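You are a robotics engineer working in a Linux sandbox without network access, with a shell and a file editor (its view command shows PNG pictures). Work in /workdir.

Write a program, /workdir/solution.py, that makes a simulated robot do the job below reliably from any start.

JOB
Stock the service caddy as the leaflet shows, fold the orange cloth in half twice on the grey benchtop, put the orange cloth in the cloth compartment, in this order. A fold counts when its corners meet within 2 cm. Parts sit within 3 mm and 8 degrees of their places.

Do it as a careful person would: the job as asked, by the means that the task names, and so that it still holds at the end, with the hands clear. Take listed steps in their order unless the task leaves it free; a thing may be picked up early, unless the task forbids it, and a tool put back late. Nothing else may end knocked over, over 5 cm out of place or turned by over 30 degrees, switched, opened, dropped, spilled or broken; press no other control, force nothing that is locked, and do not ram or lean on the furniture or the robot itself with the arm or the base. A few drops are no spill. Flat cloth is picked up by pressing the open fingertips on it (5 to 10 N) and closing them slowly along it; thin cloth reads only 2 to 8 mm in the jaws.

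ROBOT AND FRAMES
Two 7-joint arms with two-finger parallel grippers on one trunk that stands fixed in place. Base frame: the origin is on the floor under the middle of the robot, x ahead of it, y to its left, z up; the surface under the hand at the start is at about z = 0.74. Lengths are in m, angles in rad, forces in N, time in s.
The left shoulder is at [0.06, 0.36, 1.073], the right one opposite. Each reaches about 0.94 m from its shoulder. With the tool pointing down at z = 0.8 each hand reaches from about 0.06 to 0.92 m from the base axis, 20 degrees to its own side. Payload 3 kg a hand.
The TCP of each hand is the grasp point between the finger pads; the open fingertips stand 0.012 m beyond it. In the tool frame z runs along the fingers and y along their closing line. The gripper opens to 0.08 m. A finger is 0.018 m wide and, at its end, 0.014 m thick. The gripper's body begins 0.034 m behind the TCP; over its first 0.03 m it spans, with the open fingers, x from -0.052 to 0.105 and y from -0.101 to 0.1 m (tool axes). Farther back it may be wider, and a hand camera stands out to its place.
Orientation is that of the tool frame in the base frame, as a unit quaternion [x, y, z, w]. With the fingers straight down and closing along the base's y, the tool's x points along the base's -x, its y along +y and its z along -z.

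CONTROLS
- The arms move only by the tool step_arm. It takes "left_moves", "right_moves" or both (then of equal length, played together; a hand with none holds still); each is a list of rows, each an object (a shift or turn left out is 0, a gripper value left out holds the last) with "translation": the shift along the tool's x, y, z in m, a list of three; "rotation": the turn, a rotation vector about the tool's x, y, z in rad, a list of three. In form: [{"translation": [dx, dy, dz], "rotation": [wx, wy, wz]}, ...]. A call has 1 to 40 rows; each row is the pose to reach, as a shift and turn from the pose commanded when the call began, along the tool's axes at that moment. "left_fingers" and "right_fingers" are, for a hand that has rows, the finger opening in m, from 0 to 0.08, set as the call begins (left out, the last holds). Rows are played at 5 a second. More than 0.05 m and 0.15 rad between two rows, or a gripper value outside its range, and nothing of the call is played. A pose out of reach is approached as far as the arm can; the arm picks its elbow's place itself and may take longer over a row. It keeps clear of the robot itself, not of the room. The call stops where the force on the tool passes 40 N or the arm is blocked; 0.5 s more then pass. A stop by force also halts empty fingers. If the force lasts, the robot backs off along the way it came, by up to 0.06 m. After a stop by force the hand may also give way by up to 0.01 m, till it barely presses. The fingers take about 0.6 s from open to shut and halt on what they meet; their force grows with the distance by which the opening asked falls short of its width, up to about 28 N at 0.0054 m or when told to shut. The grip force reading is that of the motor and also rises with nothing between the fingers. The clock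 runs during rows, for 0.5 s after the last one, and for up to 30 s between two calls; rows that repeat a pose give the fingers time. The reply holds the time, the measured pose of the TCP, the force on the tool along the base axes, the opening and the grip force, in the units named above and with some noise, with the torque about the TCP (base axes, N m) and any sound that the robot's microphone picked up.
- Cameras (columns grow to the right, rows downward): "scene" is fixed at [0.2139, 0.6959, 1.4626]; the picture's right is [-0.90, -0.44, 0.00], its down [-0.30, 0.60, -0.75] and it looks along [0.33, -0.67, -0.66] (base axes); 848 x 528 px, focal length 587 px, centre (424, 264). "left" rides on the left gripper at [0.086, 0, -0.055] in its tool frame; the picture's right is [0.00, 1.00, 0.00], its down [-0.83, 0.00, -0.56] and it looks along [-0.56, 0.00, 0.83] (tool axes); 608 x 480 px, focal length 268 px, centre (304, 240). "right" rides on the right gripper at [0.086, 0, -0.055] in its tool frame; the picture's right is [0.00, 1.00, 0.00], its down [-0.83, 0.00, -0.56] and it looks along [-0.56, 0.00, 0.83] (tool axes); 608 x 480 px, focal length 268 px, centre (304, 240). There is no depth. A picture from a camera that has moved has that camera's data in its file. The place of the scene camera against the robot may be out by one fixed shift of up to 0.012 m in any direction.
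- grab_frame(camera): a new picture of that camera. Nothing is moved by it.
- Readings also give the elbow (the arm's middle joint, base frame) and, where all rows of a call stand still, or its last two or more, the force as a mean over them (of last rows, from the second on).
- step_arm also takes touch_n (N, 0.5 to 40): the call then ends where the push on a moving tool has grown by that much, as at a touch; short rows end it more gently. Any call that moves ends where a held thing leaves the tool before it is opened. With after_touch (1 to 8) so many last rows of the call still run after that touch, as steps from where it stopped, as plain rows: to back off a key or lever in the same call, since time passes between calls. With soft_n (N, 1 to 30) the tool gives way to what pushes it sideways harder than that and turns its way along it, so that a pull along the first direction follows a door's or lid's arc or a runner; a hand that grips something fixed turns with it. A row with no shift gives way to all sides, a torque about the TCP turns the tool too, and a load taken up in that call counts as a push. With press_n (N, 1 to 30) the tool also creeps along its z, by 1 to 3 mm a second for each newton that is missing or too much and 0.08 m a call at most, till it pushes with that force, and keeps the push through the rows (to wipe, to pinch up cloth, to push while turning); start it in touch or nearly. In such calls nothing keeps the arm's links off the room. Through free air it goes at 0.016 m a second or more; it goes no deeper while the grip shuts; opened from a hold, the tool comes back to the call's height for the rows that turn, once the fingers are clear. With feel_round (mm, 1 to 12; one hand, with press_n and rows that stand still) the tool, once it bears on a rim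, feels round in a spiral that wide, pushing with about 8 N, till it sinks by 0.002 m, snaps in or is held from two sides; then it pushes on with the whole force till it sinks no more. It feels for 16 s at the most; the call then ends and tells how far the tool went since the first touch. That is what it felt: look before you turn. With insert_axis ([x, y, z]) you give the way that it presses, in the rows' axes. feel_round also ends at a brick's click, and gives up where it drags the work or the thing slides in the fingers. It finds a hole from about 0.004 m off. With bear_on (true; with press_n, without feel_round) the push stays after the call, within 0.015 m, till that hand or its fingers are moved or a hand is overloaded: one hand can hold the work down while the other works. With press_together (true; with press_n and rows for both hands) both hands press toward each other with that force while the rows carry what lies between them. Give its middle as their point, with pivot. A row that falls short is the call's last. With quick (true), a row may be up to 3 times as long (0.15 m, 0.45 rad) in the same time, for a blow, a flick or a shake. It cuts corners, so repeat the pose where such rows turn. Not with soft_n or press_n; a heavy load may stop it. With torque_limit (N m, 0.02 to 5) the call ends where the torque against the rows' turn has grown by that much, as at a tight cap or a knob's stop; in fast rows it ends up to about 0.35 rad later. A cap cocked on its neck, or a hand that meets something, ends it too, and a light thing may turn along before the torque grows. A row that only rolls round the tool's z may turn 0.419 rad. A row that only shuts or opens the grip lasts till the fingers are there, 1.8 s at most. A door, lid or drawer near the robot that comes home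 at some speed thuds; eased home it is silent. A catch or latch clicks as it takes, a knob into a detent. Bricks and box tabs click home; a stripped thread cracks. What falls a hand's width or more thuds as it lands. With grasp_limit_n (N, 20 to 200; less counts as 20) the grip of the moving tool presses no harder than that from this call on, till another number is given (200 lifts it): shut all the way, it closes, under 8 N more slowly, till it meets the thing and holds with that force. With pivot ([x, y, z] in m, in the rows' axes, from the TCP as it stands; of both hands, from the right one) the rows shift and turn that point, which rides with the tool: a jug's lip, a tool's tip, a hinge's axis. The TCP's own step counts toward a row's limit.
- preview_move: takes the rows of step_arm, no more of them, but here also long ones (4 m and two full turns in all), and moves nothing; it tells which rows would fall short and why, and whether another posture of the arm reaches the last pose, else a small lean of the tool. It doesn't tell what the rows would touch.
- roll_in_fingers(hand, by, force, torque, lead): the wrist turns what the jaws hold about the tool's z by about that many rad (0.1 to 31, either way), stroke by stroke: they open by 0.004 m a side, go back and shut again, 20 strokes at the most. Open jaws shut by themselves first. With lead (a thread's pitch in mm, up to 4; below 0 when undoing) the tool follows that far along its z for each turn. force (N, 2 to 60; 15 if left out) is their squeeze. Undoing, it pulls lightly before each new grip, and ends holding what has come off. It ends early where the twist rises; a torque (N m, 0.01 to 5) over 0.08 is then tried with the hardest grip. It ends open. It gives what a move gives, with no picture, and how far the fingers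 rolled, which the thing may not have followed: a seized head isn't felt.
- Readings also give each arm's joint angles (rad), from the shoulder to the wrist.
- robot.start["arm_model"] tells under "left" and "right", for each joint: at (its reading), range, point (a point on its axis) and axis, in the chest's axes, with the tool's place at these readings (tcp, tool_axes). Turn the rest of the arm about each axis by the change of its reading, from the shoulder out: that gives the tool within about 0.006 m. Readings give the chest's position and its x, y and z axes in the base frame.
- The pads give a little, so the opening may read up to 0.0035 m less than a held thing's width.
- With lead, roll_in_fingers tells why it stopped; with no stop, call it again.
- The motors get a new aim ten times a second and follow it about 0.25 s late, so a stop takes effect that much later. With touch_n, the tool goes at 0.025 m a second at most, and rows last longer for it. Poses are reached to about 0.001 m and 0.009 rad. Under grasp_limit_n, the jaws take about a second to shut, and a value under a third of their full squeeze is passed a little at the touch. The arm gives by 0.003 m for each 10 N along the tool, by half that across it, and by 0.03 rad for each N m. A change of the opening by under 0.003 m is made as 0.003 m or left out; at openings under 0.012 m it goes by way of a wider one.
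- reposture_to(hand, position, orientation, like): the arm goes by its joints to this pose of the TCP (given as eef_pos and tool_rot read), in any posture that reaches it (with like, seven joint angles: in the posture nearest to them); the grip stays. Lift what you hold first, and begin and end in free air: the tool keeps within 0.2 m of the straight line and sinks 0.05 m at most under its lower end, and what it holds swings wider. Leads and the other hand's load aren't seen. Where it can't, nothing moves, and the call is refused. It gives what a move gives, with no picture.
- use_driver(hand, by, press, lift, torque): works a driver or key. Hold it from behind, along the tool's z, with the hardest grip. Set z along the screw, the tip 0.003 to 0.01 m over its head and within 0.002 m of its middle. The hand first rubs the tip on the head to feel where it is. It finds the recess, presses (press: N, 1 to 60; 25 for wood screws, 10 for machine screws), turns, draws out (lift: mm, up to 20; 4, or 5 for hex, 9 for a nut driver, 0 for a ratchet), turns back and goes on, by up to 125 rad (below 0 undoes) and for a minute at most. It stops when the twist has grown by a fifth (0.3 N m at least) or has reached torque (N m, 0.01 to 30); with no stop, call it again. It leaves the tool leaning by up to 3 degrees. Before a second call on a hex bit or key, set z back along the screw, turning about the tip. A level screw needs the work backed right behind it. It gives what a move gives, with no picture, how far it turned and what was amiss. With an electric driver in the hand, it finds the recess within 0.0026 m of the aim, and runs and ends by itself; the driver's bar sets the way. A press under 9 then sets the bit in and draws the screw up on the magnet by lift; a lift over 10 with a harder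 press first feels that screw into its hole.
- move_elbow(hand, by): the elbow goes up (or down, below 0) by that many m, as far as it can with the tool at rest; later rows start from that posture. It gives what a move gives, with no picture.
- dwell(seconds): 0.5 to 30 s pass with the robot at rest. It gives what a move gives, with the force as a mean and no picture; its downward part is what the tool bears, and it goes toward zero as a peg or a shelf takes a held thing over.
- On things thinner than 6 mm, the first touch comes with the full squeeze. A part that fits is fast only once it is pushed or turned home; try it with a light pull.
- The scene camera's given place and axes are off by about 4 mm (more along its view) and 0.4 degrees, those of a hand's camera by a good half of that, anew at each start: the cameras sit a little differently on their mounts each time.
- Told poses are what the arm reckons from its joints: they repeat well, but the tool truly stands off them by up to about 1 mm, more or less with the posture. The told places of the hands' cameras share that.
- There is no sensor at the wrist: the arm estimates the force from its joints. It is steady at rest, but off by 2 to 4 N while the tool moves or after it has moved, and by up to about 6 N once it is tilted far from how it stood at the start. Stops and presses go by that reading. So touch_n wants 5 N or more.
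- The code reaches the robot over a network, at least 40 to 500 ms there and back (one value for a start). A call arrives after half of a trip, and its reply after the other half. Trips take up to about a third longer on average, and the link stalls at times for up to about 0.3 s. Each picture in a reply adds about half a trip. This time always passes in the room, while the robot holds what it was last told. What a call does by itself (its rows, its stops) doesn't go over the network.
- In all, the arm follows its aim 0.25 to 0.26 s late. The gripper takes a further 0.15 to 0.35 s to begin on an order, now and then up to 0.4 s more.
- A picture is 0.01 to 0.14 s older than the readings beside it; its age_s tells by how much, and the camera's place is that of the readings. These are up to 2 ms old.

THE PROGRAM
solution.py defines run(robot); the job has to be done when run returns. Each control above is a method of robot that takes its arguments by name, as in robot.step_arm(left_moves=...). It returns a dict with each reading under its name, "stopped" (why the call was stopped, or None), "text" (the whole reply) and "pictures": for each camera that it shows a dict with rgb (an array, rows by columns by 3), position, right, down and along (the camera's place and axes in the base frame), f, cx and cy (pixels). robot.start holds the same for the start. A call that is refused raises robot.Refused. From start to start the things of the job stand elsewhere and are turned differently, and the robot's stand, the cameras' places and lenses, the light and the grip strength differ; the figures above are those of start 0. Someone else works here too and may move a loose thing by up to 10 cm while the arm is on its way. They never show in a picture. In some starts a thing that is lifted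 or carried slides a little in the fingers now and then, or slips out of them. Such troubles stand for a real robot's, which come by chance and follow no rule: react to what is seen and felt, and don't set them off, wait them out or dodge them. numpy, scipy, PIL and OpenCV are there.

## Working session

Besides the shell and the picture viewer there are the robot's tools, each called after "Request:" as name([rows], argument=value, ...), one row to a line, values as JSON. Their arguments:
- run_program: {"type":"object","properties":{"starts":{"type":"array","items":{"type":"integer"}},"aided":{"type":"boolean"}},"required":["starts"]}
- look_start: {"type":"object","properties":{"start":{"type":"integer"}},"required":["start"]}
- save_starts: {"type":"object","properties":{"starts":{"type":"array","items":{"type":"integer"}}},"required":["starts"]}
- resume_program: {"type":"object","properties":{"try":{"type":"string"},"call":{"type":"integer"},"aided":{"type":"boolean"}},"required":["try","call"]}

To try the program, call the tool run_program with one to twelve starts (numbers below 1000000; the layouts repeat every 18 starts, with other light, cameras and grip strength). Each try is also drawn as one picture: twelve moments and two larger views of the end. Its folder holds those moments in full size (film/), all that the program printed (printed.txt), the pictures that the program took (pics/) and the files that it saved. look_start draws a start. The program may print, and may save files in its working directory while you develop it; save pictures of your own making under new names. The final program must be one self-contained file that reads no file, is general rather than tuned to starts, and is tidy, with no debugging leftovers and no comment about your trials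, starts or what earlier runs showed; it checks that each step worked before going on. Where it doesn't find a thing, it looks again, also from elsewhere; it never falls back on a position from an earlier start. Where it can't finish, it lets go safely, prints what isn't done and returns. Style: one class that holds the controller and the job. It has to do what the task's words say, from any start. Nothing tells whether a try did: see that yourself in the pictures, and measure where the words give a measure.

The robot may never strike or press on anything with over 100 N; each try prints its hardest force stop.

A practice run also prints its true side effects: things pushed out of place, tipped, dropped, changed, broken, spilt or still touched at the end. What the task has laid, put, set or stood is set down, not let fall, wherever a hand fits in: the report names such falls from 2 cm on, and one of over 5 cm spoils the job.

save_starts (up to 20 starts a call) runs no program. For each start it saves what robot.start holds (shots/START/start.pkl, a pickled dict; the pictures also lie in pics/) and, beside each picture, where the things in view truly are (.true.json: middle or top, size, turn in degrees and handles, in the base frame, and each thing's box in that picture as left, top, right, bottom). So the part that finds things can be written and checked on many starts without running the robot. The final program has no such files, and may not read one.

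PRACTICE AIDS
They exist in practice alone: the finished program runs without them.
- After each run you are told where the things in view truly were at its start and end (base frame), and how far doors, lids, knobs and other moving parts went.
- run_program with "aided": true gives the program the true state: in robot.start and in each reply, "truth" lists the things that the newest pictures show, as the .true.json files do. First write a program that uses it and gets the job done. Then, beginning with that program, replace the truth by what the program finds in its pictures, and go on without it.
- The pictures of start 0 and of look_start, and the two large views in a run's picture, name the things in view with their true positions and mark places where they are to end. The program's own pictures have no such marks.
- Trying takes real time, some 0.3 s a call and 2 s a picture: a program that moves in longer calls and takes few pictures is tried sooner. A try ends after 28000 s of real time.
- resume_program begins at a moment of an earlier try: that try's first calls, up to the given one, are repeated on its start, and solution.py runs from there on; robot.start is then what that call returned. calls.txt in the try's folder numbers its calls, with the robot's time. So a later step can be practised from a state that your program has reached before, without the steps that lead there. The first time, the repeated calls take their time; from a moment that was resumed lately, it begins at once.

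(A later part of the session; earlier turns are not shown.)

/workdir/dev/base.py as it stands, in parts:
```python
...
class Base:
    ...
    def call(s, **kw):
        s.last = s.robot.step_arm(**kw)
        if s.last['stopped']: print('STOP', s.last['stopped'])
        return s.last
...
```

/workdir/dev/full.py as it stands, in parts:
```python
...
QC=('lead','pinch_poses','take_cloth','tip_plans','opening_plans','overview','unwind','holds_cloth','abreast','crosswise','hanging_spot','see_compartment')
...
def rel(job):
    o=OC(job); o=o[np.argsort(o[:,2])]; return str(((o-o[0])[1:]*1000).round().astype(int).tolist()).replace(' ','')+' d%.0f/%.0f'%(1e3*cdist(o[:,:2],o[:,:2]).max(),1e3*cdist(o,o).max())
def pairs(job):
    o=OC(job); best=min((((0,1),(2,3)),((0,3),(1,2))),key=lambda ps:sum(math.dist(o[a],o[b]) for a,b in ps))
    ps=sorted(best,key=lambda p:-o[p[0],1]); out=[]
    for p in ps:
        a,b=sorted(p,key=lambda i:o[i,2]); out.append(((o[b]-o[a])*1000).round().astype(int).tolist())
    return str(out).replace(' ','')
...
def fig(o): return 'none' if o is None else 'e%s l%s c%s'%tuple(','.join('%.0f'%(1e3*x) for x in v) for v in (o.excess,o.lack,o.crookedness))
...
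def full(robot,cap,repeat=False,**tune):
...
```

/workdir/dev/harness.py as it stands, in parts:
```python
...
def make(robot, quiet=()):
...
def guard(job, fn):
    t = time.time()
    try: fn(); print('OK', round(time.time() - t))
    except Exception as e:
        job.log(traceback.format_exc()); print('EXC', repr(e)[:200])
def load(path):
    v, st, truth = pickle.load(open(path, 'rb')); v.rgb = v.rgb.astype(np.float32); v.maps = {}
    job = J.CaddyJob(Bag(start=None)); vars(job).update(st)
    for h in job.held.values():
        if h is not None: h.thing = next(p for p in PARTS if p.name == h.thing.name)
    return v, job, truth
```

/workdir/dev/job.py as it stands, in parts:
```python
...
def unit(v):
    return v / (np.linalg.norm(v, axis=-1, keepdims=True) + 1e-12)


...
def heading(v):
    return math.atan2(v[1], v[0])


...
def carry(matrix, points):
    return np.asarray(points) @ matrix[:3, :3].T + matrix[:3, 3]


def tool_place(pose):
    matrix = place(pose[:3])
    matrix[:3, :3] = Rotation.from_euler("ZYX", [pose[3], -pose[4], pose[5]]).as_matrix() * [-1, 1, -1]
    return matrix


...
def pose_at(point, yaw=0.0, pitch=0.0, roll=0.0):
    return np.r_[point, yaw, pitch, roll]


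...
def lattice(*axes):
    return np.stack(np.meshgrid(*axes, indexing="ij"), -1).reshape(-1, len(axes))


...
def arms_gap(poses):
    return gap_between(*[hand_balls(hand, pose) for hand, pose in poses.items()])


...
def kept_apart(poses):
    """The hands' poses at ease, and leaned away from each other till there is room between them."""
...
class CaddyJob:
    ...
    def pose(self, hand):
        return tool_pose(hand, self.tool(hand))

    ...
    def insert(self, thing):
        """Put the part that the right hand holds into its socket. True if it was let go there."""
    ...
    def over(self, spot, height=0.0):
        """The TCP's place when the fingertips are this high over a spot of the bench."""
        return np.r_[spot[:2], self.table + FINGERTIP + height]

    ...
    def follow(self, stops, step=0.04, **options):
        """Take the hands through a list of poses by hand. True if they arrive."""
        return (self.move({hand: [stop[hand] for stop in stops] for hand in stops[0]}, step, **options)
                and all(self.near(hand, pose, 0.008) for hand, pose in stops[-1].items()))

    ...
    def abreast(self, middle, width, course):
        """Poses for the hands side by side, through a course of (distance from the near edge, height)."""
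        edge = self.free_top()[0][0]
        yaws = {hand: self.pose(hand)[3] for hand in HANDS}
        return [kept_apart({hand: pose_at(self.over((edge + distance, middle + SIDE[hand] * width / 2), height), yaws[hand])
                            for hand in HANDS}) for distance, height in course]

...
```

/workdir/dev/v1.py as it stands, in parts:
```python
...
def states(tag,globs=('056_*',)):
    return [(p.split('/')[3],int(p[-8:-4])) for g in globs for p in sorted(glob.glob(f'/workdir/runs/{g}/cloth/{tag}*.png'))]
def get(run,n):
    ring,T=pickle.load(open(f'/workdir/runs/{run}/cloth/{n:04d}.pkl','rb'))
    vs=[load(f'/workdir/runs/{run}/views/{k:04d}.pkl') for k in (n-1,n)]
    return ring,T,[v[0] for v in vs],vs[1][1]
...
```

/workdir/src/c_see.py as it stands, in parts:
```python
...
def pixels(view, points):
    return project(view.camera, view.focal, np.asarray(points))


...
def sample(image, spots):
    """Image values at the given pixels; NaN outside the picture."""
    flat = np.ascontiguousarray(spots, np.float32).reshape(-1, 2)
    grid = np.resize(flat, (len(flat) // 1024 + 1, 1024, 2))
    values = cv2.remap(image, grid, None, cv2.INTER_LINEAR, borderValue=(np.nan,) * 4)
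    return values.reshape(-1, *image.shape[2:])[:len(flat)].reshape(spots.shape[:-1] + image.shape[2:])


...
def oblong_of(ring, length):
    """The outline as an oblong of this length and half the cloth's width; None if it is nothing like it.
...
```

```bash
cd /workdir/dev; python - <<'E'
from full import *
for s in range(31,43):
    _,job,T=load(sorted(glob.glob(f'/workdir/runs/056_start{s}/views/*.pkl'))[-1]); b=T['grey benchtop']; c=b.get('top') or b.get('centre')
    e=carry(job.bench,[-.2,BENCH_SIZE[1]/2,0])
    print(s,'%.1f %.1f yaw %.1f'%(1e3*(job.bench[0,3]-c[0]),1e3*(e[1]-c[1]-BENCH_SIZE[1]/2),1e3*heading(job.bench[:2,0])),end=' | ')
print(b)
E
cd ..; grep -h -A4 "#leaf" runs/056_start*/log.txt | grep "touch_n': 12" | cut -c17-75 | tr '\n' '|'; sed -n '/ 277 .*PLAN/,/fold_once/p' runs/056_start33/log.txt | cut -c1-170 | grep -v "press_n\|PLAN" | cut -c1-150
```

```text
31 -5.2 1.6 yaw 6.2 | 32 -1.0 -1.1 yaw -1.3 | 33 -8.3 -1.0 yaw 0.8 | 34 -0.6 1.1 yaw -4.9 | 35 -2.3 0.1 yaw -0.1 | 36 -2.4 0.9 yaw -1.4 | 37 -1.9 -0.0 yaw -0.0 | 38 -0.4 0.7 yaw -0.6 | 39 -4.1 0.5 yaw -0.2 | 40 -0.3 -0.7 yaw 0.1 | 41 -1.7 2.2 yaw 1.6 | 42 -1.7 1.5 yaw 8.1 | {'name': 'grey benchtop', 'top': [0.642, -0.125, 0.74], 'size': [0.82, 0.565], 'yaw': -90.0}
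6r l[0.4769, 0.3591, 0.7407] w0.0702 F[-2.6, 2.9, -1.6] M[-|6r l[0.4827, 0.3591, 0.7412] w0.0702 F[-2.0, 1.5, -1.4] M[-|6r l[0.5268, 0.359, 0.7412] w0.0704 F[-0.9, 0.3, 2.1] M[0.4|6r l[0.5316, 0.3587, 0.7398] w0.07 F[-1.8, -0.8, 2.7] M[0.6|6r l[0.5286, 0.3582, 0.7411] w0.0704 F[-1.7, -1.3, 1.5] M[0|6r l[0.5391, 0.3584, 0.74] w0.07 F[-3.3, -0.4, 3.4] M[0.56,|6r l[0.426, 0.309, 0.7404] w0.07 F[-0.8, -2.0, -0.9] M[-0.0|6r l[0.4369, 0.3083, 0.7406] w0.0697 F[0.9, -2.1, 1.9] M[0.|6r l[0.4263, 0.3092, 0.7408] w0.0704 F[0.6, -2.0, 1.4] M[0.|6r l[0.4348, 0.3088, 0.7414] w0.0697 F[0.5, -0.2, 0.6] M[0.|6r l[0.3838, 0.3079, 0.7417] w0.0699 F[-1.2, 2.1, -3.2] M[-|6r l[0.3894, 0.3068, 0.7411] w0.0699 F[-0.7, 1.7, -2.8] M[-|6r l[0.3672, 0.3074, 0.7415] w0.0696 F[-1.3, 2.0, -4.5] M[-|6r l[0.3801, 0.3077, 0.7413] w0.0699 F[-0.8, 2.8, -4.7] M[-|6r l[0.3921, 0.3084, 0.741] w0.0702 F[-1.8, 1.0, -3.2] M[-0|6r l[0.4808, 0.3108, 0.7405] w0.07 F[-2.0, 0.0, -1.9] M[-0.|6r l[0.4915, 0.3106, 0.7399] w0.0704 F[0.5, 1.5, -2.1] M[-0| 278  679.4   . 17r l[0.4397, 0.1695, 0.7817] w0.04 F[-0.5, 0.5, -0.6] r[0.4378, -0.086, 0.7822] w0.0396 F[0.6, 0.5, -0.5] {'left_fingers': 0.04, 'rig
 279  681.6   . 6r l[0.4404, 0.1697, 0.7552] w0.04 F[-2.3, 0.2, -0.9] M[-0.02, -0.23, 0.19] Z[-1. -4.] {'touch_n': 10}  
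 280  683.1   . 3r l[0.4405, 0.1694, 0.7533] w0.04 F[-3.7, 1.6, 7.2] M[-0.11, -0.22, 0.26] Z[-1. -1.] oc [[0.292, 0.195, 0.748], [0.507, 0.152, 0.745]
 281  689.1   . 2r l[0.44, 0.1694, 0.7533] w0.0024 F[-1.3, 0.3, 8.3] M[-0.12, 0.1, 0.16] Z[-1.  4.] oc [[0.314, 0.203, 0.749], [0.493, 0.15, 0.744], [
 282  691.2   . 6r r[0.4382, -0.086, 0.7555] w0.0396 F[0.7, 1.9, 0.1] M[-0.12, -0.02, 0.26] Z[1. 1.] {'touch_n': 10}  
 283  692.7   . 3r r[0.4387, -0.0857, 0.7537] w0.0396 F[-0.6, 0.2, 7.0] M[0.04, 0.08, 0.13] Z[ 3. -0.] oc [[0.314, 0.203, 0.749], [0.493, 0.15, 0.744]
 284  698.8   . 2r r[0.4378, -0.0851, 0.7537] w0.0024 F[0.4, 1.4, 6.3] M[-0.07, -0.16, 0.11] Z[ 6. -0.] oc [[0.311, 0.198, 0.748], [0.494, 0.149, 0.74
 284  698.8 pinch {left:[0.44, 0.1698, 0.7524, -1.5837, -0.0, 0.0], right:[0.4375, -0.0863, 0.7524, 1.5579, -0.0, 0.0]} 0.0400 -> True OC [[0.311, 0.1
 285  704.6   . 25r l[0.3433, 0.3442, 0.931] w0.0024 F[-0.5, -0.9, -0.7] r[0.3444, 0.0914, 0.9303] w0.0024 F[-0.1, 0.0, -0.4]   
 285  704.6 hang (left, right) [0.4388, 0.0418] [0.3434, 0.2179] 0.1800 -> True OC [[0.31, 0.366, 0.793], [0.369, 0.351, 0.798], [0.36, 0.071, 0.794],
 286  707.7   . 33r l[0.2868, 0.3489, 0.9316] w0.0024 F[-0.9, 1.5, -0.3] r[0.272, 0.0871, 0.9319] w0.0024 F[0.7, 0.9, -0.2]   ['left hand out of reach
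 286  707.7 fold_once [0.4388, 0.0418] -> False  
```

```bash
cd /workdir/dev; python - <<'E'
from full import *
import json
seen={}
for p in sorted(glob.glob('/workdir/shots/*/pics/*scene*.true.json')):
    s=int(p.split('/')[3]); T=json.load(open(p)); T=T if isinstance(T,list) else T.get('things',T)
    b=[t for t in T if t['name']=='grey benchtop']
    if b: seen.setdefault(s%18,(round(b[0]['top'][0]-.29,3),round(b[0]['top'][1]+.4175,3)))
print(sorted(seen.items()))
import collections
R=collections.defaultdict(list)
for d in sorted(glob.glob('/workdir/runs/05[3-6]*')):
    if os.path.exists(d+'/log.txt'):
        for l in open(d+'/log.txt'):
            if ' fold_once ' in l: R[seen.get(int(d.split('start')[1])%18)].append('True' in l)
print(sorted(R.items()))
E
python - <<'E'
import sys; sys.path.insert(0,'/workdir/dev')
from full import *
_,job,_=load('/workdir/runs/056_start33/views/0277.pkl')
for near,left in ((.303,.3425),(.253,.2925),(.253,.3425),(.353,.3425)):
  for x,h in ((.1,.18),(-.025,.18),(-.025,.1)):
    mid=left+JUT-CLOTH_SIDE/2; P=kept_apart({k:pose_at(job.over((near+x,mid+SIDE[k]*.13),h),-SIDE[k]*1.57) for k in HANDS})
    print(near,left,x,h,[(tool_place(P[k])[:3,2]).round(2).tolist() for k in HANDS],round(arms_gap(P),3))
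print({h:job.reading[h+'_joint angles'] for h in HANDS})
E
```

```text
[(0, (0.352, 0.342)), (1, (0.403, 0.342)), (2, (0.253, 0.292)), (3, (0.303, 0.292)), (4, (0.253, 0.292)), (5, (0.253, 0.292)), (6, (0.353, 0.292)), (7, (0.302, 0.342)), (8, (0.303, 0.292)), (9, (0.352, 0.292)), (10, (0.253, 0.242)), (11, (0.253, 0.242)), (12, (0.253, 0.192)), (13, (0.403, 0.342)), (14, (0.253, 0.242)), (15, (0.253, 0.342)), (16, (0.403, 0.342)), (17, (0.403, 0.342))]
[((0.253, 0.242), [True, True, True, True, True]), ((0.253, 0.292), [True, True, True, True, True, True, True, True, True, True, True, True]), ((0.253, 0.342), [False]), ((0.303, 0.292), [True, True]), ((0.352, 0.342), [True, True]), ((0.353, 0.292), [True]), ((0.403, 0.342), [True, True, True])]
0.303 0.3425 0.1 0.18 [[-0.0, 0.0, -1.0], [-0.0, -0.0, -1.0]] 0.088
0.303 0.3425 -0.025 0.18 [[-0.56, 0.03, -0.83], [-0.0, -0.0, -1.0]] 0.068
0.303 0.3425 -0.025 0.1 [[-0.56, 0.03, -0.83], [-0.0, -0.0, -1.0]] 0.068
0.253 0.2925 0.1 0.18 [[-0.15, 0.03, -0.99], [-0.0, -0.0, -1.0]] 0.09
0.253 0.2925 -0.025 0.18 [[-0.71, 0.26, -0.66], [-0.0, -0.0, -1.0]] 0.05
0.253 0.2925 -0.025 0.1 [[-0.71, 0.26, -0.66], [-0.0, -0.0, -1.0]] 0.05
0.253 0.3425 0.1 0.18 [[-0.2, 0.01, -0.98], [-0.0, -0.0, -1.0]] 0.073
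0.253 0.3425 -0.025 0.18 [[-0.78, 0.05, -0.62], [-0.0, -0.0, -1.0]] 0.074
0.253 0.3425 -0.025 0.1 [[-0.78, 0.05, -0.62], [-0.0, -0.0, -1.0]] 0.082
0.353 0.3425 0.1 0.18 [[-0.0, 0.0, -1.0], [-0.0, -0.0, -1.0]] 0.086
0.353 0.3425 -0.025 0.18 [[-0.34, 0.01, -0.94], [-0.0, -0.0, -1.0]] 0.067
0.353 0.3425 -0.025 0.1 [[-0.34, 0.01, -0.94], [-0.0, -0.0, -1.0]] 0.067
{'left': [-0.04, -0.176, 0.372, 2.346, 0.148, 1.204, 0.25], 'right': [0.234, -0.061, 0.269, 2.229, 0.145, 1.197, 0.44]}
```

```bash
cd /workdir
cat > solution.py <<'E'
import sys; sys.path.insert(0,'/workdir/dev')
from full import *
def run(robot):
    job=make(robot,quiet=QC)
    def st(tag): r=job.reading; print(tag,job.pose('left')[:3].round(2),*[f"{np.round(r[h+'_joint angles'],1).tolist()} e{np.round(r[h+'_elbow'],2).tolist()}".replace(' ','') for h in HANDS])
    def go():
        b=job.spy.truth['grey benchtop']['top']; near,left=b[0]-.29,b[1]+.4175; job.free_top=lambda:(np.array([near,-.3]),np.array([near+.38,left]))
        for k,y in enumerate((0,.05)):
            job.follow([{h:pose_at((.44,.04+SIDE[h]*.13,.95),-SIDE[h]*1.57) for h in HANDS}],grips={h:0 for h in HANDS})
            mid=left+JUT-CLOTH_SIDE/2-y
            for c in ((.1,.18),(.04,.18),(0,.18),(-.025,.18),(-.025,.12)):
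                ok=job.follow(job.abreast(mid,.261,[c]),.02)
                if c[0] in(.04,-.025) or not ok: st(f'{y} {ok}')
                if not ok: break
            job.follow(job.abreast(mid,.261,[(.15,.2)]),.03)
    guard(job,go)
E
```

```text
(no output)
```

Request:
run_program(starts=[33,25], aided=true)

```text
start 33: the program ran to its end; ended at 29 s after 14 calls; force stops 0; side effects: none; picture: runs/060_start33/film.png
truly, at the start (base frame, m): white cleaner bottle middle [0.314, 0.111, 0.776], turned 168.0 degrees; black battery pack middle [0.349, 0.032, 0.769], turned 47.0 degrees; green screw tube middle [0.527, 0.232, 0.769], turned -10.0 degrees; brown oil bottle middle [0.449, 0.154, 0.77], turned 178.0 degrees; yellow grease pot middle [0.591, 0.276, 0.76], turned -130.0 degrees; purple fuse box middle [0.684, 0.246, 0.76], turned -55.0 degrees; blue servo tester middle [0.475, 0.284, 0.767], turned -95.0 degrees; red horn box middle [0.519, 0.112, 0.761], turned -47.0 degrees; orange cloth middle [0.504, -0.032, 0.754], its own corners [[0.571, 0.043, 0.741], [0.529, -0.07, 0.741], [0.458, -0.056, 0.778], [0.561, 0.014, 0.742]], 24% lying open; grey benchtop top [0.542, -0.075, 0.74], turned -90.0 degrees; cloth compartment top [0.396, -0.353, 0.744], turned -90.0 degrees; service caddy middle [0.455, -0.353, 0.752], turned -90.0 degrees; service caddy leaflet middle [0.722, -0.013, 0.873], turned -91.0 degrees
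truly, at the end (base frame, m): white cleaner bottle middle [0.314, 0.111, 0.776], turned 168.0 degrees; black battery pack middle [0.349, 0.032, 0.769], turned 47.0 degrees; green screw tube middle [0.527, 0.232, 0.769], turned -10.0 degrees; brown oil bottle middle [0.449, 0.154, 0.77], turned 178.0 degrees; yellow grease pot middle [0.591, 0.276, 0.76], turned -130.0 degrees; purple fuse box middle [0.684, 0.246, 0.76], turned -55.0 degrees; blue servo tester middle [0.475, 0.284, 0.767], turned -95.0 degrees; red horn box middle [0.519, 0.112, 0.761], turned -47.0 degrees; orange cloth middle [0.504, -0.032, 0.754], its own corners [[0.571, 0.043, 0.741], [0.529, -0.07, 0.741], [0.458, -0.056, 0.778], [0.561, 0.014, 0.742]], 24% lying open; grey benchtop top [0.542, -0.075, 0.74], turned -90.0 degrees; service caddy leaflet middle [0.722, -0.013, 0.873], turned -91.0 degrees; service caddy middle [0.455, -0.353, 0.752], turned -90.0 degrees
0 True [0.29 0.35 0.93] [0.1,-0.4,-0.1,2.9,-0.0,1.2,-1.5]e[0.0,0.37,1.39] [0.6,0.1,0.5,2.4,-0.1,0.7,-0.4]e[0.12,-0.27,1.38]
0 True [0.23 0.35 0.93] [0.1,-0.2,-0.1,2.8,-0.0,1.5,-1.5]e[0.07,0.37,1.4] [0.7,0.0,0.5,2.5,-0.0,0.7,-0.3]e[0.09,-0.28,1.39]
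0 True [0.23 0.35 0.87] [0.2,-0.0,-0.1,2.8,-0.0,1.3,-1.5]e[0.13,0.36,1.39] [0.7,0.2,0.5,2.5,-0.2,0.5,-0.2]e[0.13,-0.25,1.37]
0.05 True [0.29 0.3  0.93] [0.2,-0.4,0.0,2.8,0.0,1.2,-1.3]e[0.01,0.37,1.4] [0.5,-0.0,0.5,2.5,0.0,0.7,-0.5]e[0.09,-0.29,1.39]
0.05 True [0.23 0.3  0.93] [0.3,-0.3,0.1,2.8,0.0,1.5,-1.3]e[0.04,0.36,1.4] [0.6,-0.1,0.6,2.6,0.1,0.7,-0.5]e[0.06,-0.31,1.4]
0.05 True [0.23 0.3  0.87] [0.3,-0.1,0.1,2.8,0.0,1.3,-1.4]e[0.1,0.34,1.4] [0.6,0.1,0.6,2.6,-0.1,0.5,-0.3]e[0.11,-0.27,1.38]
OK 18

start 25: the program ran to its end; ended at 27 s after 14 calls; force stops 0; side effects: none; picture: runs/060_start25/film.png
truly, at the start (base frame, m): white cleaner bottle middle [0.544, 0.141, 0.776], turned 91.0 degrees; black battery pack middle [0.34, 0.174, 0.769], turned 34.0 degrees; green screw tube middle [0.463, 0.168, 0.769], turned 12.0 degrees; brown oil bottle middle [0.491, 0.241, 0.77], turned 160.0 degrees; yellow grease pot middle [0.566, 0.256, 0.76], turned 63.0 degrees; purple fuse box middle [0.63, 0.268, 0.76], turned 173.0 degrees; blue servo tester middle [0.597, 0.03, 0.767], turned 50.0 degrees; red horn box middle [0.483, 0.051, 0.761], turned 25.0 degrees; orange cloth middle [0.487, -0.084, 0.757], its own corners [[0.58, -0.037, 0.741], [0.505, -0.125, 0.741], [0.444, -0.105, 0.77], [0.529, 0.005, 0.741]], 23% lying open; grey benchtop top [0.592, -0.075, 0.74], turned -90.0 degrees; cloth compartment top [0.446, -0.353, 0.744], turned -90.0 degrees; service caddy middle [0.505, -0.353, 0.752], turned -90.0 degrees; service caddy leaflet middle [0.742, -0.017, 0.873], turned -89.0 degrees
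truly, at the end (base frame, m): white cleaner bottle middle [0.544, 0.141, 0.776], turned 91.0 degrees; black battery pack middle [0.34, 0.174, 0.769], turned 34.0 degrees; green screw tube middle [0.463, 0.168, 0.769], turned 12.0 degrees; brown oil bottle middle [0.491, 0.241, 0.77], turned 160.0 degrees; yellow grease pot middle [0.566, 0.256, 0.76], turned 63.0 degrees; purple fuse box middle [0.63, 0.268, 0.76], turned 173.0 degrees; blue servo tester middle [0.597, 0.03, 0.767], turned 50.0 degrees; red horn box middle [0.483, 0.051, 0.761], turned 25.0 degrees; orange cloth middle [0.487, -0.084, 0.757], its own corners [[0.58, -0.037, 0.741], [0.505, -0.125, 0.741], [0.444, -0.105, 0.77], [0.529, 0.005, 0.741]], 23% lying open; grey benchtop top [0.592, -0.075, 0.74], turned -90.0 degrees; cloth compartment top [0.446, -0.353, 0.744], turned -90.0 degrees; service caddy leaflet middle [0.742, -0.017, 0.873], turned -89.0 degrees; service caddy middle [0.505, -0.353, 0.752], turned -90.0 degrees
0 True [0.34 0.35 0.93] [0.1,-0.5,-0.1,2.9,-0.0,1.0,-1.5]e[-0.0,0.37,1.39] [0.7,0.2,0.3,2.3,-0.1,0.7,-0.5]e[0.14,-0.26,1.37]
0 True [0.28 0.35 0.93] [0.1,-0.4,-0.1,2.8,-0.0,1.3,-1.5]e[0.01,0.37,1.4] [0.7,0.1,0.4,2.4,-0.0,0.7,-0.4]e[0.11,-0.27,1.38]
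0 True [0.28 0.35 0.87] [0.1,-0.2,-0.1,2.9,-0.0,1.1,-1.5]e[0.08,0.36,1.4] [0.7,0.2,0.4,2.4,-0.2,0.5,-0.3]e[0.15,-0.24,1.36]
0.05 True [0.34 0.3  0.93] [0.2,-0.4,0.0,2.9,0.0,0.9,-1.4]e[0.0,0.37,1.39] [0.6,0.0,0.4,2.4,-0.0,0.7,-0.6]e[0.12,-0.29,1.39]
0.05 True [0.28 0.3  0.93] [0.2,-0.4,0.1,2.9,0.0,1.2,-1.3]e[0.01,0.37,1.4] [0.6,-0.1,0.5,2.5,0.0,0.7,-0.5]e[0.08,-0.3,1.39]
0.05 True [0.28 0.3  0.87] [0.2,-0.2,0.1,2.9,0.0,1.0,-1.4]e[0.07,0.35,1.4] [0.6,0.1,0.4,2.6,-0.1,0.5,-0.4]e[0.13,-0.27,1.38]
OK 21
```

```bash
cd /workdir/dev; cat > v3.py <<'E'
from v1 import *
def rough(job,view,corners,z,margin=.012,s1=2,s2=8):
    a,b=corners[1]-corners[0],corners[3]-corners[0]
    u,v=[np.arange(margin,np.linalg.norm(x)-margin,.001)/np.linalg.norm(x) for x in (a,b)]
    U=lattice(u,v); sp=corners[0]+U[:,:1]*a+U[:,1:]*b+U[:,:1]*U[:,1:]*(corners[2]-corners[1]-b)
    g=np.log(sample(view.rgb,pixels(view,np.c_[sp,np.full(len(sp),job.table+z)]))[:,:2].sum(1)).reshape(len(u),len(v))
    d=np.abs(cv2.GaussianBlur(g,(0,0),s1)-cv2.GaussianBlur(g,(0,0),s2)); return d
if __name__=='__main__':
  for tag,L in (('a',CLOTH_SIDE),('b',HALF)):
    for run,n in states(tag,('05[3-6]_*',)):
        ring,T,vs,job=get(run,n); o=oblong_of(ring,L)
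        if o is None: continue
        job.spy=Bag(truth={'orange cloth':T}); c=o.corners
        d=rough(job,vs[0],c,.003); d=d[:,25:] if tag=='a' else d
        print(run[1:3],run[-2:],n,pairs(job) if tag=='a' else rel(job),fig(o),'slant %.0f'%(1e3*(c[2]-c[3])@unit(c[0]-c[3])),'rough %.0f %.0f %.0f'%(1e3*np.nanmean(d),1e3*np.nanpercentile(d,99),1e3*np.nanmax(d)))
E
python v3.py
```

```text
54 22 20 [[2,7,3],[0,6,3]] e-0,-2,-0,-19 l1,5,4,1 c1,2,2,4 slant -6 rough 7 26 34
55 22 20 [[6,14,1],[-15,17,0]] e2,10,-5,-4 l2,3,15,3 c1,6,1,1 slant -13 rough 8 35 71
56 32 328 [[126,-72,8],[88,-13,0]] e18,-8,42,-1 l12,10,5,15 c5,4,9,8 slant 26 rough 13 60 200
56 35 327 [[-84,8,7],[-37,2,7]] e37,-27,21,0 l20,4,12,2 c13,3,1,2 slant -9 rough 7 26 100
56 36 375 [[0,4,2],[-4,7,1]] e0,1,-2,-14 l1,6,5,1 c3,3,1,5 slant -1 rough 8 30 54
56 37 248 [[-1,-5,2],[-2,14,1]] e2,8,-2,-4 l1,12,8,5 c3,4,1,3 slant -3 rough 8 28 39
56 37 376 [[2,-1,6],[2,-3,1]] e2,-7,0,-1 l1,6,7,3 c3,3,1,4 slant 1 rough 7 24 32
56 39 275 [[1,-5,11],[-4,-4,1]] e0,-4,-0,-2 l2,3,1,2 c2,2,2,2 slant 0 rough 8 28 43
56 39 408 [[0,14,7],[3,13,1]] e1,-1,-1,-14 l2,4,3,1 c3,2,1,2 slant -4 rough 8 31 45
56 40 214 [[2,0,4],[-20,-3,5]] e1,-4,-3,-5 l2,6,4,4 c3,2,2,4 slant -7 rough 9 47 95
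56 40 296 [[-31,-23,21],[1,-31,4]] e4,4,-4,-10 l4,10,3,3 c7,4,1,5 slant -8 rough 11 46 115
56 40 391 [[-18,-6,32],[4,16,0]] e-2,-10,-1,-4 l3,1,3,5 c2,2,1,3 slant 1 rough 8 28 37
56 42 260 [[-6,-2,17],[-2,-4,1]] e-6,-0,2,-4 l3,5,5,4 c4,2,1,2 slant -1 rough 9 36 59
54 22 37 [[3,-17,0],[1,3,2],[3,-7,5]] d20/20 e1,13,0,7 l1,2,5,2 c1,2,1,1 slant -5 rough 8 29 50
55 22 39 [[-16,15,0],[-16,6,0],[-21,27,9]] d34/35 e5,8,3,4 l5,5,10,4 c2,2,1,1 slant -15 rough 9 39 78
56 36 390 [[4,-4,0],[9,-9,4],[11,1,18]] d13/21 e2,5,2,1 l2,2,6,4 c1,1,1,1 slant -1 rough 13 54 157
56 37 265 [[2,6,1],[-3,-3,7],[-3,8,7]] d11/12 e4,7,-3,2 l4,3,4,2 c1,1,0,1 slant -4 rough 11 51 72
56 37 393 [[1,-4,0],[6,2,0],[0,6,5]] d10/11 e6,-1,0,-0 l2,5,4,3 c1,1,1,1 slant 2 rough 8 26 41
56 39 292 [[-3,-4,1],[-1,6,2],[3,2,16]] d10/17 e6,5,-2,-3 l2,2,2,1 c1,1,1,1 slant -4 rough 7 33 85
56 39 425 [[4,10,1],[4,-4,2],[9,13,20]] d18/25 e1,8,-1,-1 l3,1,2,0 c1,2,1,1 slant -5 rough 9 38 78
56 40 231 [[-18,7,3],[-23,0,4],[-24,8,6]] d25/26 e-0,-4,4,-4 l1,2,4,5 c2,1,1,1 slant 3 rough 37 228 370
56 40 406 [[3,19,0],[-5,22,0],[16,5,21]] d27/34 e4,6,-1,5 l4,4,5,2 c1,1,1,1 slant -7 rough 15 60 143
56 42 277 [[1,-8,1],[-7,7,2],[1,1,9]] d17/17 e6,-0,2,4 l5,4,8,1 c1,1,1,2 slant -8 rough 43 188 306
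```

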